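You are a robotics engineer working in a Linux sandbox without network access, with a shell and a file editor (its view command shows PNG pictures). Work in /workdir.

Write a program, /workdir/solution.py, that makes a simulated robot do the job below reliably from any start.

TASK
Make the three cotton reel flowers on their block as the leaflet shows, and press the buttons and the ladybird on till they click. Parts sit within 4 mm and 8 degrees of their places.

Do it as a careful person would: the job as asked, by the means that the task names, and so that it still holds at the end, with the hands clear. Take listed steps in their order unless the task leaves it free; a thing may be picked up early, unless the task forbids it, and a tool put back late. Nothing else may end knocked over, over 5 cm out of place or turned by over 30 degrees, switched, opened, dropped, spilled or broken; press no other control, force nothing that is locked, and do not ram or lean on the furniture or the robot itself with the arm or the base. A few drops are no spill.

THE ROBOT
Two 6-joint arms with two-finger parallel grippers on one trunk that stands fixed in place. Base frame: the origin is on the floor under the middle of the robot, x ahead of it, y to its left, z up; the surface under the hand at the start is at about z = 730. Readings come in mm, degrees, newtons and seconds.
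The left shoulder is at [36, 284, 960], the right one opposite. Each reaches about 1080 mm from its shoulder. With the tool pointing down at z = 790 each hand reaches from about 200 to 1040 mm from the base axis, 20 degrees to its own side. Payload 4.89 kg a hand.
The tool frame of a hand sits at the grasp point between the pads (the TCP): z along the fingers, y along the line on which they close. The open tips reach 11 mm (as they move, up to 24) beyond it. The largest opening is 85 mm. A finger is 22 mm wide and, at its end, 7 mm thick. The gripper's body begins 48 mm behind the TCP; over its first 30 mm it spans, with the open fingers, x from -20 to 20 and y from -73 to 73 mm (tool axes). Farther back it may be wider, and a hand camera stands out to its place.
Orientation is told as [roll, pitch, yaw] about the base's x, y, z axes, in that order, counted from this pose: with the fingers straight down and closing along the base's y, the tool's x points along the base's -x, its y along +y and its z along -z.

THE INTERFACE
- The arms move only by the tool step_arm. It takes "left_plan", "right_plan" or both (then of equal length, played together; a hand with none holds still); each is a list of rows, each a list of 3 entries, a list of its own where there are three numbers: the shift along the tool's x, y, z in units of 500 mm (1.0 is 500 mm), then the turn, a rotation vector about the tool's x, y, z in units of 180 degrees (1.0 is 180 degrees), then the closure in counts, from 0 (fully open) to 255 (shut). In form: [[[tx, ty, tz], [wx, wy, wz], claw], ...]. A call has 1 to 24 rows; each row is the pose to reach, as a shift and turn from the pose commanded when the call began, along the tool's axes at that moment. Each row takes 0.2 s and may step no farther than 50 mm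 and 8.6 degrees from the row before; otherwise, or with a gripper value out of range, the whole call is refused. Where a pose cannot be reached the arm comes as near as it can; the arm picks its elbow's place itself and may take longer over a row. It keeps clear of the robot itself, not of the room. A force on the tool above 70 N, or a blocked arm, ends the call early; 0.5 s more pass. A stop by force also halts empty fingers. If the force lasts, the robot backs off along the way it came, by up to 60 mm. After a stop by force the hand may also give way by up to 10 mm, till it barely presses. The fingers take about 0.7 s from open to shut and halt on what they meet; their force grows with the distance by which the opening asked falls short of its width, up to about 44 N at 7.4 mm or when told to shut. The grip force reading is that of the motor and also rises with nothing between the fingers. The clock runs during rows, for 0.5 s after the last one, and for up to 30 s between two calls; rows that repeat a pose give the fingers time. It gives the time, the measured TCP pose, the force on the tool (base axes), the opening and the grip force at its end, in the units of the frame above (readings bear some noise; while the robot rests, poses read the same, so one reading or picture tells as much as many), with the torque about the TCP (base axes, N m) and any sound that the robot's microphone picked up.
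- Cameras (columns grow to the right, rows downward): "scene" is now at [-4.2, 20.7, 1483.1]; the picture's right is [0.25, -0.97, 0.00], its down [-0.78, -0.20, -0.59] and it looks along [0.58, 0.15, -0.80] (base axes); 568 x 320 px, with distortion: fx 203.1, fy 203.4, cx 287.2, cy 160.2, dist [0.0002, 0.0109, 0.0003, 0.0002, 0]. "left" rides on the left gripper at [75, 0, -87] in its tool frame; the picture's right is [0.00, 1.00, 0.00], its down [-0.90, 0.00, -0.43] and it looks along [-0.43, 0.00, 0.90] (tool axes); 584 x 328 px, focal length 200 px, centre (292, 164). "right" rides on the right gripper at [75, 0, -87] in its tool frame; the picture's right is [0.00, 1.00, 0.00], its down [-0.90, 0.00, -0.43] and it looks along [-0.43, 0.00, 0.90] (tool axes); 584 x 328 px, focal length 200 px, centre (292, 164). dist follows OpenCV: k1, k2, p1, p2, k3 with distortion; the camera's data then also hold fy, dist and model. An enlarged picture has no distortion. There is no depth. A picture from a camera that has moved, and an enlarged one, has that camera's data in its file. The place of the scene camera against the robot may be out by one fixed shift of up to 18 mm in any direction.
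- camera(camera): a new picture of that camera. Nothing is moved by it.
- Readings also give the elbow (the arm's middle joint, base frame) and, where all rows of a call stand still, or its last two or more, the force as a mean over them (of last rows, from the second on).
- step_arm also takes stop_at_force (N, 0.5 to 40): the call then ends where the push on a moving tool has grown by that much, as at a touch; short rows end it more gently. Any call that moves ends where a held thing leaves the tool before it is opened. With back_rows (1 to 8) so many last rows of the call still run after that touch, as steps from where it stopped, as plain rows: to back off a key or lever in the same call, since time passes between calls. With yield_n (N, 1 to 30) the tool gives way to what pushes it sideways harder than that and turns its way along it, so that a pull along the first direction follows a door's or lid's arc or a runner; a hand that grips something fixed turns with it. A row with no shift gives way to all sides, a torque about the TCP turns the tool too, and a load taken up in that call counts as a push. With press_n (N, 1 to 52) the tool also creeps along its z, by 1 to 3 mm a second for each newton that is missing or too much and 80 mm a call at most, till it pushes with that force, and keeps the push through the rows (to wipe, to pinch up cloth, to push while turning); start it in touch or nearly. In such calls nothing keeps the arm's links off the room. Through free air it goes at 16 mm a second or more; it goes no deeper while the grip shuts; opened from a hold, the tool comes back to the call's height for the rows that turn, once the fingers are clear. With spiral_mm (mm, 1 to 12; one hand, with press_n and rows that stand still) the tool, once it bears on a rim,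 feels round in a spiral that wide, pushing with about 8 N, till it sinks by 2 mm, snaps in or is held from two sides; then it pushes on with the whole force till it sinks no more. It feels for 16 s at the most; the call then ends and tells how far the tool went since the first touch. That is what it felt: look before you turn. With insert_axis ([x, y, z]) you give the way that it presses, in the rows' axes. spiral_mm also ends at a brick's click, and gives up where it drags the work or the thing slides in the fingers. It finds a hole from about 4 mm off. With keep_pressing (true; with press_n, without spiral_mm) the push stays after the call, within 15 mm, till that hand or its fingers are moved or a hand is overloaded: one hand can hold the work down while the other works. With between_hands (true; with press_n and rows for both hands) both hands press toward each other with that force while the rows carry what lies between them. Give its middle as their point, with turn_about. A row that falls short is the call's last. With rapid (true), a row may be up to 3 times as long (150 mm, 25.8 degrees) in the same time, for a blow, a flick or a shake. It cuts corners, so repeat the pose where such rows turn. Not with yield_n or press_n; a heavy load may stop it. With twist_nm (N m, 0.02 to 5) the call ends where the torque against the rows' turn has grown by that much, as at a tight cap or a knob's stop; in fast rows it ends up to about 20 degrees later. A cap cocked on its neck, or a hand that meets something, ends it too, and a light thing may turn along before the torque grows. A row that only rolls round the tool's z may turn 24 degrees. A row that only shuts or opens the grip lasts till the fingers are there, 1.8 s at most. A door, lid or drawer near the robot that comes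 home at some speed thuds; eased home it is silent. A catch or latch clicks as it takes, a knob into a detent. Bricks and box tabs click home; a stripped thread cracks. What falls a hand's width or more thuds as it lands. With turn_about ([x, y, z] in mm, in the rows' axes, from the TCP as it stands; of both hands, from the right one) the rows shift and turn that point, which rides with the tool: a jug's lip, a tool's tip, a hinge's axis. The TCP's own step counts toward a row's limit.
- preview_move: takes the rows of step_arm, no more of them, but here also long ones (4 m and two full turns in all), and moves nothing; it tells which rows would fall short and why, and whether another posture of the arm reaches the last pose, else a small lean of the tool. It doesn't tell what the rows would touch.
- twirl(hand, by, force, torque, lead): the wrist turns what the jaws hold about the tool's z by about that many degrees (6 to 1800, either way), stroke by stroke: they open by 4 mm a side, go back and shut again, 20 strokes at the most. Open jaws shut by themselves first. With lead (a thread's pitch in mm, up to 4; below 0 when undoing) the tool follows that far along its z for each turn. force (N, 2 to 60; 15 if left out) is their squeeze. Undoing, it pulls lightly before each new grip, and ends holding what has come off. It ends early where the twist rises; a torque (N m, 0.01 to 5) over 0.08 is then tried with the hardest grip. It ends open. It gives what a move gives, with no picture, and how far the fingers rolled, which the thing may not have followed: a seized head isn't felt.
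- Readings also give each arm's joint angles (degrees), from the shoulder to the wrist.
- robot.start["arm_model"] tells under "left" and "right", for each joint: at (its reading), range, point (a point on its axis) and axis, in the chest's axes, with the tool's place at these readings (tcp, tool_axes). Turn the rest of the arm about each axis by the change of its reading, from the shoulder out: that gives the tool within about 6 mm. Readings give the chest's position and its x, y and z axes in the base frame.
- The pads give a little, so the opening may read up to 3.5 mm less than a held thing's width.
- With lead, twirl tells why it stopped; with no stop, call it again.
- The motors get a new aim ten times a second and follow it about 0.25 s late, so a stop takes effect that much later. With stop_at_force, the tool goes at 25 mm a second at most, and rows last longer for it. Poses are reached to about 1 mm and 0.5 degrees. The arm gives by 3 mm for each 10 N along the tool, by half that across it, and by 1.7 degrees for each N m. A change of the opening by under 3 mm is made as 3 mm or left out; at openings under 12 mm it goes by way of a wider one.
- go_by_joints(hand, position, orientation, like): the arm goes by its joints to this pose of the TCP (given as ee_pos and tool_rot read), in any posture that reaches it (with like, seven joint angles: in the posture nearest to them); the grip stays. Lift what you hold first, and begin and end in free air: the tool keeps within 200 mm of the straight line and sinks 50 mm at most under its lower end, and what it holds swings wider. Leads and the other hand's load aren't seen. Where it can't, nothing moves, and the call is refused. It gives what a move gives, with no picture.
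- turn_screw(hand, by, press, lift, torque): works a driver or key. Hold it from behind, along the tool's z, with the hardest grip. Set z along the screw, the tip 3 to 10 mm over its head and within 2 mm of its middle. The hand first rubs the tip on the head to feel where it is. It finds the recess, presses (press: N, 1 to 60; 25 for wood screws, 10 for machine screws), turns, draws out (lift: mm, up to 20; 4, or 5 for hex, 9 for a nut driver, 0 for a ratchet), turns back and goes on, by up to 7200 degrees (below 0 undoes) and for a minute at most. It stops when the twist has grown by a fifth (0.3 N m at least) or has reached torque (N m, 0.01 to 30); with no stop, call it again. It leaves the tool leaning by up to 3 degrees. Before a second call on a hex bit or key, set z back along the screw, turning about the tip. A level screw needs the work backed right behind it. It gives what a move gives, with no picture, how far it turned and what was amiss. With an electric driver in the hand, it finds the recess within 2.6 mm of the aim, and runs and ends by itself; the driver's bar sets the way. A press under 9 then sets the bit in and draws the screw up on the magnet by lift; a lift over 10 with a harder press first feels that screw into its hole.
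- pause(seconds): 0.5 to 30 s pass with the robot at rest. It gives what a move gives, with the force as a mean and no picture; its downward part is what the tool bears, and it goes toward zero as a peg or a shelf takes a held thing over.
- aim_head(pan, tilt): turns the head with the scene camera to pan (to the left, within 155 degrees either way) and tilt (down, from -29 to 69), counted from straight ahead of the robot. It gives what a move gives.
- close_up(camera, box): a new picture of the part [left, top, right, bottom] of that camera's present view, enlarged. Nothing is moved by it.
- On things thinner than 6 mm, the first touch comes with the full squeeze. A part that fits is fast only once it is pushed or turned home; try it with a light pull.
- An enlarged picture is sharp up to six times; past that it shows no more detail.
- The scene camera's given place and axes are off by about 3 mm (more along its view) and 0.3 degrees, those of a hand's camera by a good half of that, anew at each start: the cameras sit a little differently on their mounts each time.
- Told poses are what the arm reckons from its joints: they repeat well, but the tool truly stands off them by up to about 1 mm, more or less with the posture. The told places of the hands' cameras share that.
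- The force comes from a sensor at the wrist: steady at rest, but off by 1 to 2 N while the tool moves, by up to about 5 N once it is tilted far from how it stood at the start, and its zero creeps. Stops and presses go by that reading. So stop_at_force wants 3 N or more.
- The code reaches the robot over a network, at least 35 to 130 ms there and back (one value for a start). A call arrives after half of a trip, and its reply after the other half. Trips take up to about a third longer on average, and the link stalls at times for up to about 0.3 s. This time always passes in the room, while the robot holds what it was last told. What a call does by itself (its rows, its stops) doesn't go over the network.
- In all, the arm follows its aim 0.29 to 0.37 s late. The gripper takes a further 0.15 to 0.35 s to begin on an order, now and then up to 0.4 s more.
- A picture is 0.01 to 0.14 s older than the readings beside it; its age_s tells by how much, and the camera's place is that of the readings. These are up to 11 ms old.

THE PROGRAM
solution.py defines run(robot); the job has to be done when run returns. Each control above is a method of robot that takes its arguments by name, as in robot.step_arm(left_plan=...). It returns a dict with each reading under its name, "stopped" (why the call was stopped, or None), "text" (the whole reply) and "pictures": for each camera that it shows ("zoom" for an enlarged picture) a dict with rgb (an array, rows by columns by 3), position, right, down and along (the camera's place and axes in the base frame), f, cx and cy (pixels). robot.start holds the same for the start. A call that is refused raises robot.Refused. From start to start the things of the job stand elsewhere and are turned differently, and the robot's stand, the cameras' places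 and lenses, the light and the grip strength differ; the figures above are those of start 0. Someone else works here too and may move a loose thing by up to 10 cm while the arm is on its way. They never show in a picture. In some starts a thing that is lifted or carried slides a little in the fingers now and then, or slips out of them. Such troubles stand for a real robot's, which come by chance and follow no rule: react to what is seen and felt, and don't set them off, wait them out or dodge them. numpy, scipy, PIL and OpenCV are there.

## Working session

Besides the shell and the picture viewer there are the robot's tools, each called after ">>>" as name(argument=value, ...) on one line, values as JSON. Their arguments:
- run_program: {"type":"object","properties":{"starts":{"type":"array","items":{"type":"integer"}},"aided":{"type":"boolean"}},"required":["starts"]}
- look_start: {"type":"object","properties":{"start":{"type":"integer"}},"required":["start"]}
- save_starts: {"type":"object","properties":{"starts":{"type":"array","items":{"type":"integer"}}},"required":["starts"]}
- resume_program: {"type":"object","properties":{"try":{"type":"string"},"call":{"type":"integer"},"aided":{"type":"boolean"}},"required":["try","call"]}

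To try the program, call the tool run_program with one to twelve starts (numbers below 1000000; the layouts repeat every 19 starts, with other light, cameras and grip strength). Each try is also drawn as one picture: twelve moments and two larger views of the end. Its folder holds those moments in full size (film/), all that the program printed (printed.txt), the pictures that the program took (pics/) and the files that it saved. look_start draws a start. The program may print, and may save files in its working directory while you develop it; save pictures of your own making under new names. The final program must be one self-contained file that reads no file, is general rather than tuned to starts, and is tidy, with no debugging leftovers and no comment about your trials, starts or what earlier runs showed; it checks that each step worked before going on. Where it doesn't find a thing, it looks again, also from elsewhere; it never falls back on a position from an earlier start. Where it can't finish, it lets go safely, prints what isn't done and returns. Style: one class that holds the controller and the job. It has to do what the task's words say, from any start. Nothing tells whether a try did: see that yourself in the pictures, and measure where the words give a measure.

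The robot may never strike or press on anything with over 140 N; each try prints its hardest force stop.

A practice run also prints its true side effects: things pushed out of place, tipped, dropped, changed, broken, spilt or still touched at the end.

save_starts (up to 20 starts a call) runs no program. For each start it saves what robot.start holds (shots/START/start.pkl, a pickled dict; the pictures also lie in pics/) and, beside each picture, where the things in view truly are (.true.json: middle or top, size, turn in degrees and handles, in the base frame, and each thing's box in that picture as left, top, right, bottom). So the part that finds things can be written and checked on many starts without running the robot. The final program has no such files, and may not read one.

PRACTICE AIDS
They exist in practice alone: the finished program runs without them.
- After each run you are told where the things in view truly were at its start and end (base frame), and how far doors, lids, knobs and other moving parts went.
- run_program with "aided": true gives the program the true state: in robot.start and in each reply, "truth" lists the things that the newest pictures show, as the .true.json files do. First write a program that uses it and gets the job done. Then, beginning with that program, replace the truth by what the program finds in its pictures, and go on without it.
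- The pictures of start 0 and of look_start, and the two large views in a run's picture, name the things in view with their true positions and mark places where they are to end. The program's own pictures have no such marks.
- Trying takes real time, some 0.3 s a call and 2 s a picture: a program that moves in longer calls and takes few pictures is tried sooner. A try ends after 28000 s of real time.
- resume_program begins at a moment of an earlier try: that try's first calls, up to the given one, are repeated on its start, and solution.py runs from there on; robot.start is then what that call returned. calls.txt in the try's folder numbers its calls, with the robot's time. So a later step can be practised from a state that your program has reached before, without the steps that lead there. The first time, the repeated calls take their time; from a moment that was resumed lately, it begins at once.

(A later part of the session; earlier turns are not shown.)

```bash
cd /workdir && ls && wc -l src/*.py && cat src/a_geo.py
```

```text
__pycache__
all_truth.txt
build.sh
cal.py
cal0.pkl
cal2.py
cal3.py
dev0.py
dev1.py
dv.py
ed.py
fit_button.pkl
fit_cotton.pkl
fit_orange tin.pkl
fit_tin.pkl
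g2.py
geo.py
lg.sh
main.py
mont.py
o1.txt
o2.txt
pics
runs
shots
solution.py
src
src_v1
src_v2
src_v3
start0
t_col.py
t_ex.py
t_fit.py
t_grip.py
t_leaf.py
t_leaves.py
t_or.py
t_plan.py
t_shape.py
t_sur.py
vlib.py
   285 src/a_geo.py
   456 src/b_vis.py
   906 src/c_job.py
    70 src/collect.py
   160 src/core0.py
   130 src/hook.py
    36 src/t1.py
   166 src/vis0.py
    86 src/vis1.py
    82 src/vis2.py
  2377 total
"""Builds the three cotton reel flowers on their block, in the order of the leaflet.

Lengths are in mm and angles in degrees. A pose is a 4 x 4 matrix in the base frame. A part's frame has its
origin in the middle of its underside and z along its axis; the block's frame lies in the middle of its top.
"""
import itertools
from types import SimpleNamespace as Record

import cv2
import numpy as np
from scipy import ndimage
from scipy.optimize import least_squares
from scipy.spatial.transform import Rotation

# The robot.
SIDES = {"left": 1.0, "right": -1.0}
WIDE = 85.0
UP = np.array([0.0, 0.0, 1.0])
DOWN = np.diag([-1.0, 1.0, -1.0, 1.0])
CAMERA_PLACE = np.array([75.0, 0.0, -87.3])
CAMERA_TILT = -25.463

# Where a thing lies in the tool's frame while it is looked at, with an empty and with a full hand.
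AROUND = np.array([(65, 80, 70), (-20, 0, 70), (65, -80, 70)], float)
PAST = np.array([(35, 78, 70), (35, -78, 70)], float)
ASIDE = np.array([(95, 55, 70), (20, 85, 70)], float)
OVERHEAD = np.array([(20, 0, 70)], float)

# The kit.
BLOCK_HEIGHT, BOARD_HEIGHT, RACK_HEIGHT, STEM_FOOT = 36.0, 8.0, 34.0, 13.0
HOLE_DEPTH, PIN_LENGTH, HUB_HEIGHT, SNAP_TRAVEL = 24.0, 19.0, 12.0, 1.3
PEG = (41.0, -24.0)
CLICKING = ("button", "ladybird")
FLOWERS = ((-82.0, "short", 114.0, "pink", 6), (0.0, "long", 169.0, "purple", 8), (82.0, "medium", 141.0, "orange", 7))
LEAVES = np.array([(f[0] + x, y, 0) for f in FLOWERS for x, y in ((-17.6, 21.1), (15.7, 22.8), (-13.4, -23.8))])
LEAFLET = np.array([(0, -210, 0), (0, 210, 0), (135, 210, 265), (135, -210, 265)], float)
TABLE_TOP = np.array([(x, y, 10) for x in (-350, 240) for y in (-520, 650)], float)
FAR_WALL, LEFT_WALL = 206.0, 595.0
HEADROOM = 210.0  # below this height over the table, the fingers may meet a stem
BOARD = np.array([(x, y, BOARD_HEIGHT) for x, y in ((-140, -100), (-140, 100), (140, 100), (140, -100))])

# Colours are points (log red/green, log blue/green); each hue is a range of directions and a least distance.
WOOD = np.array([0.23, -0.29])
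HUES = {"purple": (38, 85, 0.35), "pink": (5, 38, 0.4), "red": (-25, 3, 0.7), "orange": (-66, -35, 0.72),
        "yellow": (-97, -68, 0.6), "green": (-160, -100, 0.2)}
OWN, TIMBER, DARK, UNSEEN = 1, 2, 3, 9
BLEED = 0.25  # how far a picture may well show a colour beyond its true edge


# ---------------------------------------------------------------- geometry

def norm(vector):
    return np.linalg.norm(vector, axis=-1)


def unit(vector):
    return vector / np.maximum(norm(vector), 1e-9)[..., None]


def shift(x=0.0, y=0.0, z=0.0):
    pose = np.eye(4)
    pose[:3, 3] = x, y, z
    return pose


def turn(x=0.0, y=0.0, z=0.0):
    pose = np.eye(4)
    pose[:3, :3] = Rotation.from_rotvec([x, y, z], degrees=True).as_matrix()
    return pose


def carry(pose, points):
    return np.asarray(points, float) @ pose[:3, :3].T + pose[:3, 3]


def inverse(pose):
    return np.linalg.inv(pose)


def wrap(angle, period=360.0):
    return (angle + period / 2) % period - period / 2


def rotvec(pose):
    return Rotation.from_matrix(pose[:3, :3]).as_rotvec(degrees=True)


def tilt_to(axis):
    """The level rotation vector that tips the vertical over to an axis."""
    return unit(np.cross(UP, axis + 1e-7)) * np.degrees(np.arccos(np.clip(axis[2], -1, 1)))


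def split(pose):
    """An orientation as a level tilt that follows a yaw."""
    tilt = tilt_to(pose[:3, 2])
    rest = turn(*-tilt) @ pose
    return tilt, np.degrees(np.arctan2(rest[1, 0], rest[0, 0]))


def upright(pose):
    return shift(*pose[:3, 3]) @ turn(z=split(pose)[1])


def tool(point, yaw, lean=0.0):
    """A tool pose that points down; a lean takes the wrist toward the yaw's direction and raises the camera."""
    return shift(*point) @ turn(z=yaw) @ turn(y=lean) @ DOWN


def ranked(options):
    """The items of (cost, item) pairs that have a finite cost, cheapest first."""
    return sorted((option for option in options if np.isfinite(option[0])), key=lambda option: option[0])


def fingertip(opening):
    """How far the fingertips reach beyond the TCP."""
    return np.sqrt(57.15 ** 2 - (opening / 2 - 6) ** 2) - 32.85


def hand_spheres(opening):
    """The gripper with its camera as rows of x, y, z, radius in the tool's frame."""
    tip, face = fingertip(opening), opening / 2
    finger = [(x, face + y, tip, 0.7) for x in (-11, 0, 11) for y in (0, 7)]
    finger += [(x, face + 3.5, tip - z, 4.5) for x in (-7.5, 0, 7.5) for z in (4, 12, 22, 32)]
    finger += [(x, face + y, tip - z, r) for x in (-5, 5) for y, z, r in ((8, 19, 9), (12, 33, 12))]
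    finger += [(x, face + y, tip - z, 15) for x in (-8, 8) for y, z in ((20, 50), (4, 52))]
    finger += [(x, y, z, 18) for x in (-6, 6) for y, z in ((face / 2 + 40, tip - 72), (56, -78), (22, -64))]
    spheres = [(x, side * y, z, r) for x, y, z, r in finger for side in (-1, 1)]
    spheres += [(0, 0, -63, 18)] + [(0, 0, z, 43) for z in (-106, -130, -160, -190)]
    spheres += [(80, 0, -98, 23), (55, 0, -100, 15)] + [(-41, 0, z, 23) for z in (-88, -104)]
    return np.array(spheres, float)


def prism(pose, top, radius=0.0, half_x=0.0, half_y=0.0):
    """An obstacle that rises from the floor: a rectangle, grown by a radius."""
    yaw = np.arctan2(pose[1, 0], pose[0, 0])
    return [pose[0, 3], pose[1, 3], np.cos(yaw), np.sin(yaw), half_x, half_y, radius, top]


def gaps(points, prisms):
    """The distance from each point to the nearest prism."""
    x, y, cos, sin, half_x, half_y, radius, top = np.transpose(prisms)
    dx, dy = points[:, :1] - x, points[:, 1:2] - y
    aside = np.hypot(np.maximum(abs(dx * cos + dy * sin) - half_x, 0), np.maximum(abs(dy * cos - dx * sin) - half_y, 0))
    return np.hypot(np.maximum(aside - radius, 0), np.maximum(points[:, 2:] - top, 0)).min(1)


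ANY_OPENING = np.unique(np.vstack([hand_spheres(opening) for opening in (0, WIDE / 2, WIDE)]), axis=0)
MOUNT = shift(*CAMERA_PLACE) @ turn(y=CAMERA_TILT) @ turn(z=90)


# ---------------------------------------------------------------- the parts

def solid(points, label=OWN, plane=None):
    """A convex piece of a part; one with a plane is hidden by the main body from behind that plane."""
    return Record(points=np.array(points, float), label=label, plane=plane)


def lathe(profile, count=32):
    angles = np.linspace(0, 2 * np.pi, count, endpoint=False)
    return np.array([(r * np.cos(a), r * np.sin(a), z) for r, z in profile for a in angles])


def facing(z, sign):
    return np.array([0, 0, sign, -sign * z], float)


def bore(radius, z, sign):
    return solid(lathe([(radius, z)], 20), DARK, facing(z, sign))


def ball(centre, radius):
    return lathe([(radius * np.cos(a), radius * np.sin(a)) for a in np.radians(np.arange(-75, 76, 25))], 12) + centre


def hold(width, height, depth, lean=0.0, side=0.0, cost=0.0):
    """A grip in the part's frame that puts its axis, at a height, so deep behind the fingertips."""
    pose = tool((0, 0, height), 0, lean) @ shift(x=-side, z=depth - fingertip(width))
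    return Record(pose=pose, width=width, lean=lean, cost=cost)


def side_holds(width, height, leans, depths):
    """Grips with the corners of the fingers, for a part that lies on its side or back."""
    return [hold(width, height, depth, sign * lean, side, 3 + 6 / (1 + depth) + abs(side) / 5)
            for lean in leans for sign in (1, -1) for depth in depths for side in (-5, 0, 5)]


def button_shape():
    solids = [solid(lathe([(11, 0), (11, 8.9), (9.7, 10.4)])), bore(2.7, 0, -1)]
    return Record(kind="button", colour="yellow", solids=solids, radius=11, height=10.5, period=0, spacing=1.0,
                  area=490, breadth=22, standoff=35, play=(0.4, 3), holds=[hold(22, 5, 3), hold(22, 5, 1, cost=3)],
                  turning=side_holds(22, 5, range(18, 140, 8), (0, 2, 5)))


def ladybird_shape():
    profile = np.array([(12.2, 0), (12.3, 6.1), (11, 8.9), (9.05, 11.9), (4.8, 14.35)])
    head = ball((0, -10.6, 4.8), 4.6)
    head = head[norm(head[:, :2]) > np.interp(head[:, 2], profile[:, 1], profile[:, 0]) - 0.6]
    solids = [solid(lathe(profile)), solid(head, DARK, np.array([0, -0.95, 0.3, -13])), bore(2.7, 0, -1)]
    for x, y, z in ((4.9, -3.6, 13.6), (8.8, 1.6, 12.3), (4.4, 6.4, 12.95)):
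        for spot in np.array([(x, y, z), (-x, y, z)]):
            normal = unit(spot + UP)
            solids.append(solid(ball(spot, 1.45), DARK, np.r_[normal, -normal @ spot]))
    return Record(kind="ladybird", colour="red", solids=solids, radius=12.5, height=14.5, period=360, spacing=1.0,
                  area=470, breadth=25, standoff=35, play=(0.8, 1.5), holds=[hold(25, 5, 3), hold(25, 5, 1.5, cost=3)],
                  turning=side_holds(25, 4, range(18, 140, 8), (0, 2, 5)))


def flower_shape(colour, count):
    widths = np.array([0.6, 0.92, 1, 0.75, 0.21]) * {6: 6.8, 7: 6.2, 8: 5.8}[count]
    petal = [(r, side * w, z) for r, w, z in zip((8, 13, 18, 24, 29), widths, (1.5, 1.4, 1.9, 3.2, 5.2)) for side in (-1, 1)]
    solids = [solid(carry(turn(z=360 * k / count), petal)) for k in range(count)]
    solids += [solid(lathe([(8.1, 0), (8.1, HUB_HEIGHT)], 20)), bore(2.8, HUB_HEIGHT, 1), bore(2.8, 0, -1)]
    return Record(kind="flower", colour=colour, solids=solids, radius=29, height=HUB_HEIGHT, period=360 / count,
                  spacing=1.5, area=1200, breadth=49, standoff=35, play=(1.5, 1.5),
                  holds=[hold(16, 9, 3.2), hold(16, 9, 2, 12, cost=4), hold(16, 9, 2, -12, cost=4)],
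                  turning=side_holds(56, 5, range(108, 140, 6), (2, 4)))


def reel_shape(colour):
    solids = [solid(lathe([(14.6, 4), (14.6, 36)])),
              solid(lathe([(16, 36), (16, 40)]), TIMBER, facing(36, 1)), bore(4.4, 38.3, 1),
              solid(lathe([(16, 0), (16, 4)]), TIMBER, facing(4, -1)), bore(4.4, 1.7, -1)]
    holds = [hold(31, 27, depth, lean, cost=abs(lean - 58) / 6 + (13 - depth) / 4) for lean in (52, 58, 66) for depth in (13, 8)]
    return Record(kind="reel", colour=colour, solids=solids, radius=16, height=40, period=0, spacing=1.3,
                  area=600, breadth=28, standoff=50, play=(1, 1.5), holds=holds, turning=side_holds(31, 20, (45, 55), (8,)))


def stem_shape(length):
    shoulder = length - PIN_LENGTH
    solids = [solid(lathe([(4, 0), (4, shoulder)], 20)),
              solid(lathe([(2.5, shoulder), (2.5, length - 1.5), (1.5, length)], 20), TIMBER, facing(shoulder, 1))]
    holds = [hold(8, length - 36, 18)] + [
        hold(8, height, depth, lean, side, 3 + 6 / (1 + depth) + abs(side) / 5 + (length - height) / 25)
        for height in np.arange(length - 35, 55, -20) for lean in (56, 64, 72) for depth in (0, 1.5) for side in (0, -5, 5)]
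    turning = [hold(8, height, 1.5, lean, cost=abs(height - length / 2) / 15 + abs(lean - 90) / 10)
               for height in np.arange(2, shoulder, 12) for lean in (70, 90, 110)]
    return Record(kind="stem", colour="green", solids=solids, radius=4, height=length, period=0, spacing=1.2,
                  standoff=70, play=(0.3, 1), holds=holds, turning=turning)


def leaflet_steps():
    """The parts in the order of fitting: each with its seat on the block, how far above the seat it
    starts to engage, and the part that shows where that is."""
    def part(name, shape, seat, entry, guide=None):
        return Record(name=name, shape=shape, seat=seat, entry=entry, guide=guide, placed=False, done=False,
                      askew=False, loose=shape.kind in CLICKING, tries=0, trims=0, tried=[])
    columns = []
    for x, size, length, colour, petals in FLOWERS:
        tip = length - HOLE_DEPTH
        stem = part(f"{size} stem", stem_shape(length), shift(x, 0, -HOLE_DEPTH), HOLE_DEPTH)
        reel = part(f"{colour} reel", reel_shape(colour), shift(x), tip, stem)
        flower = part(f"{colour} flower", flower_shape(colour, petals), shift(x, 0, tip - PIN_LENGTH), PIN_LENGTH, stem)
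        stub = PIN_LENGTH - HUB_HEIGHT
        button = part(f"button on the {colour} flower", button_shape(), shift(x, 0, tip - stub), stub, flower)
        columns.append((stem, reel, flower, button))
    return [part("ladybird", ladybird_shape(), shift(*PEG), 6.0)] + [part for step in zip(*columns) for part in step]


def middle_of(shape, pose):
    return carry(pose, (0, 0, shape.height / 2))


def spine_of(shape, pose):
    return carry(pose, np.outer(np.linspace(0, shape.height, 15), UP))


def from_side(grip):
    return grip[2, 2] > -0.9


def rolling_strokes(centre, radius, away, camera_side, lean=15.0):
    """Pairs of tool poses between which the shut fingertips roll a cylinder away from a wall, each with the distance
    gained so far. The tips lean away from the wall, and reach over the cylinder only as far as it has made room."""
    sin, cos = np.sin(np.radians(lean)), np.cos(np.radians(lean))
    normal, slope = away * sin + UP * cos, away * cos - UP * sin
    yaw = np.degrees(np.arctan2(away[1], away[0])) + 90 * (1 + camera_side)
    strokes, gained = [], 0.0
    while gained < 35:
        overlap = min((radius * (1 + sin) + gained - 1) / cos, 19)
        point = centre + gained * away + (radius + fingertip(0)) * normal + (11 - overlap) * slope
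        start = tool(point, yaw, -camera_side * lean)
        gained += overlap - 1
        strokes.append((start, shift(*(overlap - 1) * (away + slope)) @ start, gained))
    return strokes
```

```bash
cd /workdir && cat src/b_vis.py
```

```text
# ---------------------------------------------------------------- pictures

def camera_of(picture):
    pose = shift(*picture["position"])
    pose[:3, :3] = Rotation.from_matrix(np.c_[picture["right"], picture["down"], picture["along"]]).as_matrix()
    return Record(pose=pose, focal=picture["f"], centre=np.array([picture["cx"], picture["cy"]]) - 0.5)


def make_view(picture):
    """A picture as log brightness and log colour ratios, with its camera."""
    logs = np.log(cv2.GaussianBlur(picture["rgb"].astype(np.float32), (0, 0), 0.9) + 5)
    return Record(**vars(camera_of(picture)), light=logs.mean(2), tint=logs[..., ::2] - logs[..., 1:2], maps={})


def depth_of(view, points):
    return (points - view.pose[:3, 3]) @ view.pose[:3, 2]


def project(view, points):
    local = (points - view.pose[:3, 3]) @ view.pose[:3, :3]
    return local[..., :2] / np.maximum(local[..., 2:], 1) * view.focal + view.centre


def rays(view, pixels):
    flat = (np.asarray(pixels, float) - view.centre) / view.focal
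    return unit(np.concatenate([flat, np.ones_like(flat[..., :1])], -1) @ view.pose[:3, :3].T)


def at_height(view, pixels, height):
    along, eye = rays(view, pixels), view.pose[:3, 3]
    return eye + along * (height - eye[2]) / np.minimum(along[..., 2:], -0.02)


def meeting_point(views, pixels):
    across = [np.eye(3) - np.outer(ray, ray) for ray in map(rays, views, pixels)]
    return np.linalg.solve(sum(across), sum(a @ view.pose[:3, 3] for a, view in zip(across, views)))


def sample(image, pixels):
    return ndimage.map_coordinates(image, [pixels[..., 1], pixels[..., 0]], order=1, mode="nearest")


def blank(image, view, points):
    cv2.fillConvexPoly(image, cv2.convexHull(np.clip(project(view, points), -4000, 4000).astype(np.int32)), 0)


def colour_cast(views):
    """By how much the wood in the middle of these views differs from its true colour."""
    tints = np.concatenate([view.tint[60:220, 150:430].reshape(-1, 2) for view in views])
    wood = tints[(tints[:, 0] > 0.1) & (tints[:, 1] < -0.1)]
    return (np.median(wood, 0) - WOOD if len(wood) else np.zeros(2)).astype(np.float32)


def likeness(view, colour):
    """Positive where a view shows the colour."""
    if colour not in view.maps:
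        low, high, least = HUES[colour]
        low, high = np.radians([low, high])
        red, blue = view.tint[..., 0], view.tint[..., 1]
        if colour == "orange":  # wood in shadow comes close to orange
            least = np.interp(view.light, (3.0, 4.0, 4.5, 5.0), (0.88, 0.79, 0.6, 0.5))
        sides = np.minimum(blue * np.cos(low) - red * np.sin(low), red * np.sin(high) - blue * np.cos(high))
        view.maps[colour] = np.minimum(np.hypot(red, blue) - least, 3 * sides).astype(np.float32)
    return view.maps[colour]


def clumps(view, colour, height, free=True, gap=0.0):
    """The patches of a colour, joined across small gaps, measured as if they lay at a height."""
    strength = likeness(view, colour)
    mask = (strength > 0) & (np.asarray(free) > 0)
    drop = view.pose[2, 3] - height
    if gap:
        mask = ndimage.binary_opening(mask, np.ones((2, 2)))
    labels = ndimage.label(ndimage.maximum_filter(mask, 2 * int(gap * view.focal / drop / 2) + 1))[0] * mask
    found = []
    for number, box in enumerate(ndimage.find_objects(labels), 1):
        pixels = np.argwhere(labels[box] == number)[:, ::-1] + (box[1].start, box[0].start)
        if len(pixels) < 10:
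            continue
        points = at_height(view, pixels, height)
        areas = depth_of(view, points) ** 3 / view.focal ** 2 / drop
        middle = areas @ points / areas.sum()
        across = unit(np.cross(UP, middle - view.pose[:3, 3] + 1e-6))
        found.append(Record(view=view, colour=colour, points=points, middle=middle, pixel=project(view, middle),
                            area=areas.sum(), breadth=np.ptp(points @ across),
                            box=cv2.minAreaRect(points[:, :2].astype(np.float32)),
                            vivid=np.percentile(strength[pixels[:, 1], pixels[:, 0]], 90),
                            cut=pixels.min() == 0 or (pixels.max(0) + 1 == mask.shape[::-1]).any()))
    return found


# ---------------------------------------------------------------- the block and the room

def whole_leaves(view, height):
    """The leaves painted on the block that a close view shows in full."""
    leaves = [leaf for leaf in clumps(view, "green", height) if 85 < leaf.area < 140 and max(leaf.box[1]) < 30 and not leaf.cut]
    usual = np.percentile([leaf.area for leaf in leaves] or [1], 65)
    return [leaf for leaf in leaves if abs(leaf.area / usual - 1) < 0.07]


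def match_leaves(leaves, known=None, slack=4.0):
    """The block pose that explains most of these leaves, and about how many it explains. The pattern nearly
    repeats itself, so a known pose is only given up for a clearly better one that faces the same way."""
    spots = np.array([complex(*leaf.middle[:2]) for leaf in leaves] or [np.inf])
    model = LEAVES[:, 0] + 1j * LEAVES[:, 1]

    def explained(middle, spin):
        return np.maximum(1 - (abs((middle + spin * model)[:, None] - spots).min(1) / slack / 2) ** 2, 0).sum()

    best, most, bar = known, 0, 0
    if known is not None:
        most = explained(complex(*known[:2, 3]), complex(*known[:2, 0]))
        bar = most + 1.8
    for (a, b), (c, d) in itertools.product(itertools.combinations(spots, 2), itertools.permutations(model, 2)):
        if abs(c - d) > 60 and abs(abs(a - b) - abs(c - d)) < slack:
            spin = np.exp(1j * np.angle((a - b) / (c - d)))
            middle = (a + b - spin * (c + d)) / 2
            score = explained(middle, spin)
            if score > bar and (known is None or (spin / complex(*known[:2, 0])).real > 0):
                best = shift(middle.real, middle.imag, leaves[0].middle[2]) @ turn(z=np.degrees(np.angle(spin)))
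                most = bar = score
    return best, most


def pair_leaves(leaves, block, slack):
    """Each leaf that lies near one of the block's, with that one's place on the block."""
    distances = [norm(carry(block, LEAVES) - leaf.middle) for leaf in leaves]
    return [(leaf, LEAVES[d.argmin()]) for leaf, d in zip(leaves, distances) if d.min() < slack]


def leaf_misses(pairs, block):
    return np.ravel([(at_height(leaf.view, leaf.pixel, block[2, 3]) - carry(block, place))[:2] for leaf, place in pairs])


def mosaic(tiles, table, grain=1.5):
    """Joins views taken from one place into a single one that looks straight down."""
    pose = shift(*tiles[0].pose[:3, 3]) @ turn(z=-90) @ turn(x=180)
    view = Record(pose=pose, focal=(pose[2, 3] - table) / grain, centre=np.zeros(2), maps={})
    view.centre = -project(view, np.array([1000, 880, table]))
    points = at_height(view, np.dstack(np.meshgrid(np.arange(1400 // grain), np.arange(800 // grain))), table)
    joined, best = np.zeros(points.shape, np.float32), np.zeros(points.shape[:2])
    for tile in tiles:
        pixels = project(tile, points).astype(np.float32)
        margin = np.minimum(pixels, np.array(tile.light.shape[::-1]) - 1 - pixels).min(2)
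        better = margin > best
        joined[better] = cv2.remap(np.dstack([tile.light, tile.tint]), pixels, None, cv2.INTER_LINEAR)[better]
        best = np.maximum(best, margin)
    view.light, view.tint = joined[..., 0], joined[..., 1:]
    return view


def paleness(view):
    """+1 on paper and boards, -1 on wood, 0 where it is too dark to tell."""
    return (np.clip((0.2 - view.tint @ unit(WOOD)) / 0.1, -1, 1) * (view.light > 3.3)).astype(np.float32)


def border(corners, counts, inset):
    """Points so far inside a flat outline, so many along each of its sides."""
    sides = zip(corners, np.roll(corners, -1, 0), np.roll(corners, -2, 0), counts)
    return np.vstack([np.linspace(a, b, count + 2)[1:-1] + inset * unit(c - b) for a, b, c, count in sides])


def best_placing(view, image, inner, outer, xs, ys, table):
    """The level pose at which an image is highest at the inner points and lowest at the outer ones."""
    points = np.vstack([inner, outer])
    signs = np.r_[np.ones(len(inner)) / len(inner), -np.ones(len(outer)) / len(outer)]
    axes = xs, ys, np.arange(-12, 13, 4)
    for blur, step in ((4, 2.5), (1.5, 0.8), (1, 0)):
        x, y, yaw = (grid.reshape(-1, 1) for grid in np.meshgrid(*axes))
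        level = (points[:, 0] + 1j * points[:, 1]) * np.exp(1j * np.radians(yaw)) + x + 1j * y
        world = np.dstack([level.real, level.imag, np.broadcast_to(points[:, 2] + table, level.shape)])
        k = (sample(cv2.GaussianBlur(image, (0, 0), blur), project(view, world)) @ signs).argmax()
        axes = [values[k, 0] + np.arange(-4, 5) * step * scale for values, scale in ((x, 1), (y, 1), (yaw, 0.4))]
    return shift(x[k, 0], y[k, 0], table) @ turn(z=yaw[k, 0])


def find_leaflet(view, table):
    """The pose of the middle of the leaflet's lower edge."""
    foot = np.vstack([LEAFLET[:2], LEAFLET[[1, 0]] + 0.35 * (LEAFLET[2] - LEAFLET[1])])
    inner = np.vstack([border(foot, (16, 7, 0, 7), 5), border(foot, (10, 0, 0, 0), 45)])
    outer = border(foot, (16, 7, 0, 7), -5)
    return best_placing(view, paleness(view), inner, outer, np.arange(450, 860, 8), np.arange(-150, 450, 8), table)


def find_boards(view, leaflet):
    image = paleness(view)
    blank(image, view, carry(leaflet, LEAFLET))
    inner = np.vstack([border(BOARD, (7, 9, 7, 9), 6), border(BOARD, (3, 3, 3, 3), 50)])
    outer = border(BOARD, (7, 9, 7, 9), -6)
    x, y, table = leaflet[:3, 3]
    return [best_placing(view, image, inner, outer, np.arange(x - 270, x - 20, 8), y + side * np.arange(150, 420, 8), table)
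            for side in SIDES.values()]


def table_mask(view, leaflet):
    """Where a view shows the table, less the leaflet."""
    outside = np.ones(view.light.shape, np.uint8)
    blank(outside, view, carry(leaflet, TABLE_TOP))
    mask = 1 - outside
    blank(mask, view, carry(leaflet, LEAFLET * (1, 1.02, 1) - (4, 0, 0)))
    return mask


def size_up(clump, table):
    """Gives a clump its rough middle, its length if it is a stem, and the prism that keeps the hand off it."""
    view, eye = clump.view, clump.view.pose[:3, 3]
    (x, y), (long, short), angle = clump.box
    lying = shift(x, y) @ turn(z=angle), 4, long / 2, short / 2
    clump.foot, clump.length = None, max(long, short) + PIN_LENGTH
    if clump.area > 4000:
        clump.prism = prism(lying[0], table + 70, *lying[1:])
    elif clump.colour == "green":
        points = at_height(view, project(view, clump.points), table + RACK_HEIGHT)
        spans = norm((points - eye)[:, :2])
        clump.prism = prism(lying[0], table + 20, *lying[1:])
        if clump.breadth < 16:  # it points away from the camera, as an upright thing does
            clump.foot = points[spans < spans.min() + 8].mean(0)
            top = eye[2] - (eye[2] - clump.foot[2]) * (spans.min() + 8) / spans.max() + PIN_LENGTH
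            clump.length = top - (clump.foot[2] - 20)
            clump.middle = np.r_[clump.foot[:2], (top + clump.foot[2]) / 2]
            clump.prism = prism(shift(*clump.foot), top + 8, 10)
    elif clump.colour not in ("red", "yellow") and clump.breadth < 37:
        clump.middle = at_height(view, clump.pixel, table + 22)
        clump.prism = prism(shift(*clump.middle), table + 52, 24)
    else:
        clump.prism = prism(shift(*clump.middle), table + 28, max(clump.breadth / 2 + 6, 15))
    return clump


def covers(clump, point):
    """Whether a clump lies over a point, as its view shows them."""
    return norm(project(clump.view, clump.points) - project(clump.view, point)).min() < 7


def unlikeness(clump, shape):
    """How badly a clump suits a shape; up to about 1 for the part itself. A lying stem may be partly hidden."""
    if clump.colour != shape.colour or clump.area > 4000:
        return np.inf
    if shape.kind == "stem":
        return 0.3 if clump.foot is None else np.tanh(abs(clump.length - shape.height) / 50)
    return abs(np.log(clump.area / shape.area)) + 2 * abs(np.log(max(clump.breadth, 1) / shape.breadth))


# ---------------------------------------------------------------- fitting parts to pictures

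def draw(shape, pose, view, scale=1.0):
    """Paints a shape's labels as the view would show them; also gives each solid's outline."""
    eye = np.r_[carry(inverse(pose), view.pose[:3, 3]), 1]
    behind = [piece.plane is not None and piece.plane @ eye < 0 for piece in shape.solids]
    order = [p for p, b in zip(shape.solids, behind) if b][::-1] + [p for p, b in zip(shape.solids, behind) if not b]
    labels, outlines = np.zeros((np.array(view.light.shape) * scale).astype(int), np.uint8), []
    for piece in order:
        pixels = (project(view, carry(pose, piece.points)) + 0.5) * scale - 0.5
        hull = cv2.convexHull(pixels.astype(np.float32), returnPoints=False)[:, 0]
        cv2.fillConvexPoly(labels, np.round(np.clip(pixels[hull], -4000, 4000) * 16).astype(np.int32), piece.label, shift=4)
        outlines.append((piece.label, piece.points[hull]))
    return labels, outlines


def outline_points(shape, pose, view):
    """Points on a shape's visible outlines: their pixels, outward normals and the labels on either side."""
    labels, outlines = draw(shape, pose, view)
    points, onward, inner = [], [], []
    for label, loop in outlines:
        loop = np.vstack([loop, loop[:1]])
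        length = np.r_[0, np.cumsum(norm(np.diff(loop, axis=0)))]
        marks = np.arange(0.5, length[-1] - 0.5, shape.spacing)
        before, here, after = (np.stack([np.interp(marks + d, length, c) for c in loop.T], 1) for d in (-0.4, 0, 0.4))
        points.append(here)
        onward.append(here + after - before)
        inner.append(np.full(len(marks), label))
    points, onward, inner = np.vstack(points), np.vstack(onward), np.concatenate(inner)
    pixels = project(view, carry(pose, points))
    normal = unit(project(view, carry(pose, onward)) - pixels) @ [[0, -1], [1, 0]]
    inside, outer = (ndimage.map_coordinates(labels, (pixels + d * normal).T[::-1], order=0, cval=UNSEEN) for d in (-1.6, 2.2))
    keep = (inside == inner) & (outer != inner) & (outer != UNSEEN)
    return [values[keep] for values in (points, pixels, normal, inner, outer)]


def find_edges(shape, pose, view, reach):
    """Pairs the outline points with the nearest edge of the right kind in the picture."""
    points, pixels, normal, inner, outer = outline_points(shape, pose, view)
    if not len(points):
        return None
    size = np.maximum(depth_of(view, carry(pose, points)), 20) / view.focal
    span, rim = np.ceil((reach + 1.5) / np.median(size)) + 1, int(1.5 / np.median(size))
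    steps = np.arange(-span, span + 0.1, 0.5)
    track = pixels[:, None] + steps[:, None] * normal[:, None]
    own = sample(likeness(view, shape.colour), track)
    profiles = -own, sample(view.light, track), sample(view.tint[..., 0], track), sample(view.tint[..., 1], track)
    fading, light, red, blue = (6 * ndimage.gaussian_filter1d(p, 1.5, order=1, mode="nearest") for p in profiles)
    change = np.sqrt(light ** 2 / 3 + red ** 2 + blue ** 2)
    behind, beyond = (ndimage.maximum_filter1d(own, 2 * rim + 1, origin=origin) > -0.05 for origin in (rim, -rim))
    leaving, entering = (np.sqrt(change * np.clip(sign * fading, 0, change)) for sign in (1, -1))
    strength = np.select([(inner == OWN)[:, None], (inner == DARK)[:, None], (outer == OWN)[:, None]],
                         [leaving * behind, light / 2, entering * beyond], change)
    peak = (strength * np.exp(-0.5 * (steps * size[:, None] / reach) ** 2))[:, 3:-3].argmax(1) + 3
    left, top, right = (strength[np.arange(len(peak)), peak + d] for d in (-2, 0, 2))
    offset = steps[peak] + np.clip((right - left) / np.maximum(4 * top - 2 * left - 2 * right, 1e-6), -1, 1)
    return Record(view=view, points=points, normal=normal * size[:, None], found=pixels + offset[:, None] * normal,
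                  weight=np.clip(top / 0.12 - 0.3, 0, 1), coloured=inner == OWN)


def edge_misses(edges, pose, bleed=0.0):
    """How far each outline point lies outside its edge, where the colour bleeds outward by so much."""
    return np.concatenate([((project(e.view, carry(pose, e.points)) - e.found) * e.normal).sum(1) + bleed * e.coloured
                           for e in edges])


def refine(shape, pose, views, reach=3.0, spread=(20, 20, 20, 60, 60, 60), pivot=None, start=(0,) * 6):
    """Moves a pose till the shape's outlines lie on the pictures' edges; gives it with the share of them that do.
    The spread says how far it may well be off, along and about the pivot's axes, and the start where to begin."""
    pivot = pose @ shift(z=shape.height / 2) if pivot is None else pivot
    rest, change, prior = inverse(pivot) @ pose, np.r_[start, 0.0], 1.0 / np.square([*spread, BLEED])

    def moved(by):
        return pivot @ shift(*by[:3]) @ turn(*by[3:6]) @ rest

    def misses(by):
        return edge_misses(edges, moved(by), by[6])

    for within in np.geomspace(reach, 0.5, 5 if reach <= 3 else 7):
        edges = [e for e in (find_edges(shape, moved(change), view, within) for view in views) if e]
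        if not edges:
            return pose, 0.0
        weight = np.concatenate([e.weight for e in edges])
        for _ in range(4):
            error = misses(change)
            slope = np.stack([misses(change + 0.01 * d) - error for d in np.eye(7)], 1) / 0.01
            trusted = slope.T * weight / (1 + (4 * error / within) ** 2)
            change = change - np.linalg.solve(trusted @ slope + np.diag(prior), trusted @ error + prior * change)
    return moved(change), float(np.mean(weight * (abs(misses(change)) < 0.45)))


def contrast(view, inner, outer):
    """How much a view's colour at some points differs from that at others."""
    layers = view.light, view.tint[..., 0], view.tint[..., 1]
    return norm(np.array([np.median(sample(layer, project(view, inner))) - np.median(sample(layer, project(view, outer)))
                          for layer in layers]))


def hole_below(shape, pose, views):
    """Positive if a button's hole is in the face that this pose takes for its underside."""
    votes = 0.0
    for view, (z, sign) in itertools.product(views, ((0, -1), (shape.height, 1))):
        slant = sign * unit(view.pose[:3, 3] - carry(pose, z * UP)) @ pose[:3, 2]
        centre, ring = (carry(pose, lathe([(radius, z)])) for radius in (1.2, 5))
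        votes += sign * max(slant - 0.15, 0) * (0.3 - contrast(view, centre, ring))
    return votes


def pin_contrast(shape, pose, views):
    """How clearly the views show a pin where this pose of a stem has it."""
    pin = carry(pose, np.outer(shape.height - np.arange(3, PIN_LENGTH - 5), UP))
    sides = [6 * unit(np.cross(pose[:3, 2], view.pose[:3, 3] - pin[0])) for view in views]
    return sum(min(contrast(view, pin, pin + side), contrast(view, pin, pin - side)) for view, side in zip(views, sides))


def patch(shape, view, near, scale):
    """The mask of the shape's colour round a place, reduced by a scale."""
    mask = cv2.resize(likeness(view, shape.colour), None, fx=scale, fy=scale, interpolation=cv2.INTER_AREA) > 0
    labels, count = ndimage.label(mask)
    if not count:
        return None
    numbers = np.arange(1, count + 1)
    middles = np.array(ndimage.center_of_mass(mask, labels, numbers))[:, ::-1]
    reach = np.hypot(shape.radius, shape.height / 2) * scale * view.focal / depth_of(view, near)
    nearness = np.exp(-(norm(middles - project(view, near) * scale) / reach) ** 2)
    chief = np.argmax(ndimage.sum(mask, labels, numbers) * nearness)
    return np.isin(labels, numbers[norm(middles - middles[chief]) < reach])


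def search(shape, views, near, scale=0.3):
    """Finds the pose of a compact part from several views, whichever way it lies; gives it with its quality."""
    showing = [(view, mask) for view in views for mask in [patch(shape, view, near, scale)] if mask is not None]
    if len(showing) < 2:
        return None, 0.0
    largest = max(mask.sum() for _, mask in showing)
    showing.sort(key=lambda pair: -pair[1].sum())
    coloured, masks = zip(*showing[:2], *(pair for pair in showing[2:] if pair[1].sum() > largest / 5))
    middles = [np.argwhere(mask).mean(0)[::-1] for mask in masks]
    middle = meeting_point(coloured, [(m + 0.5) / scale - 0.5 for m in middles])

    def overlap(pose):
        shares, aims = [], []
        for view, mask, seen in zip(coloured, masks, middles):
            pixels = np.argwhere(draw(shape, pose, view, scale)[0] == OWN)[:, ::-1]
            slide = seen - pixels.mean(0) if len(pixels) else np.zeros(2)
            common = sample(mask.astype(np.float32), pixels + slide).sum()
            shares.append(common / (len(pixels) + mask.sum() - common))
            aims.append(project(view, middle_of(shape, pose)) + slide / scale)
        return np.mean(shares), shift(*meeting_point(coloured, aims) - middle_of(shape, pose)) @ pose

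    def best_spin(pose, step):
        return max((overlap(pose @ turn(z=spin)) for spin in np.arange(0, shape.period or 1, step)), key=lambda o: o[0])

    results = []
    tilts = {"reel": (20, 90), "flower": (20, 162, 180), "button": (35, 90, 145, 180), "ladybird": (32, 90, 150, 180)}
    for tilt in (0,) + tilts[shape.kind]:
        headings = range(0, 360 if tilt % 180 else 1, 20 if tilt == 90 else 45)
        guesses = [shift(*middle) @ turn(z=heading) @ turn(y=tilt) @ shift(z=-shape.height / 2) for heading in headings]
        pose = max((best_spin(guess, min(shape.period / 5, 30) or 1) for guess in guesses), key=lambda o: o[0])[1]
        pose, share = refine(shape, pose, views)
        if shape.kind == "ladybird":
            pose, share = refine(shape, best_spin(pose, 10)[1], views)
        results.append((pose, share * overlap(pose)[0]))
    pose, quality = max(results, key=lambda result: result[1])
    if shape.kind == "button" and hole_below(shape, pose, views) < 0:
        pose = refine(shape, pose @ shift(z=shape.height) @ turn(y=180), views)[0]
    return pose, quality


def trace_stem(shape, views, near, table, grain=2.5):
    """Finds a standing or lying stem from the space that is green in every view; gives its pose and quality."""
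    def greenness(points):
        return np.mean([sample(np.pad(likeness(view, "green"), 1), project(view, points) + 1) > 0 for view in views], 0)

    axes = [np.arange(-90, 91, grain) + near[0], np.arange(-90, 91, grain) + near[1], np.arange(0, 200, grain) + table]
    grid = np.stack(np.meshgrid(*axes, indexing="ij"), -1)
    labels, count = ndimage.label(greenness(grid) == 1, np.ones((3, 3, 3)))
    bodies = [body for body in (grid[labels == n] for n in range(1, count + 1)) if norm(np.ptp(body, axis=0)) > 35]
    shaft, results = int(shape.height - PIN_LENGTH), [(None, 0.0)]
    for body in sorted(bodies, key=lambda b: norm(b - near).min())[:3]:
        middle = body.mean(0)
        axis = np.linalg.svd(body - middle, full_matrices=False)[2][0]
        axis *= np.copysign(1, axis[2])
        if axis[2] > 0.97:  # a stem that stands is told by its height, since a hole may hide its foot
            foot = middle + axis * (((body - middle) @ axis).max() - shaft)
            if abs(foot[2] - table - STEM_FOOT) < 14:
                pose = shift(*foot[:2], table + STEM_FOOT) @ turn(*tilt_to(axis))
                results.append(refine(shape, pose, views, 5.0, (20, 20, 0.2, 60, 60, 0.01)))
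            continue
        line = middle + np.outer(np.arange(-shaft, shaft), axis)
        match = np.correlate(greenness(line), np.pad(np.ones(shaft), 12, constant_values=-1), "same") / shaft
        if match.max() > 0.55:
            senses = [shift(*line[match.argmax()]) @ turn(*tilt_to(way)) @ shift(z=-shaft / 2) for way in (axis, -axis)]
            senses = [refine(shape, pose, views, 6.0)[0] for pose in senses]
            rough = max(senses, key=lambda pose: pin_contrast(shape, pose, views))
            results += [refine(shape, rough @ shift(z=z), views) for z in (0, -6, 6)]
    return max(results, key=lambda result: result[1])


def fit_held(shape, pose, grip, view):
    """The pose of a held part and its share. It may have turned between the pads or slid along its axis.
    A stem that is held from the side may also have swung, which is believed only if it suits clearly better."""
    pinch = np.clip(carry(grip, (0, 0, 22))[2], 0, shape.height)
    pivot = pose @ turn(z=np.degrees(np.arctan2(-grip[0, 1], grip[1, 1]))) @ shift(z=pinch)
    swings = [(1, 0)] + [(8, angle) for angle in range(-24, 25, 4) if shape.kind == "stem" and from_side(grip)]
    fits = []
    for z, (play, swing), spin in itertools.product((0, 3.5, -3.5), swings, (0, 15, -15) if shape.period else (0,)):
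        spread = shape.play[0], 1, shape.play[1], 0.4, play, 12 if shape.period else 0.01
        seen, share = refine(shape, pose, [view], 2.5, spread, pivot, (0, 0, z, 0, swing, spin))
        fits.append((seen, share - 0.1 * (play > 1)))
    return max(fits, key=lambda fit: fit[1])
```

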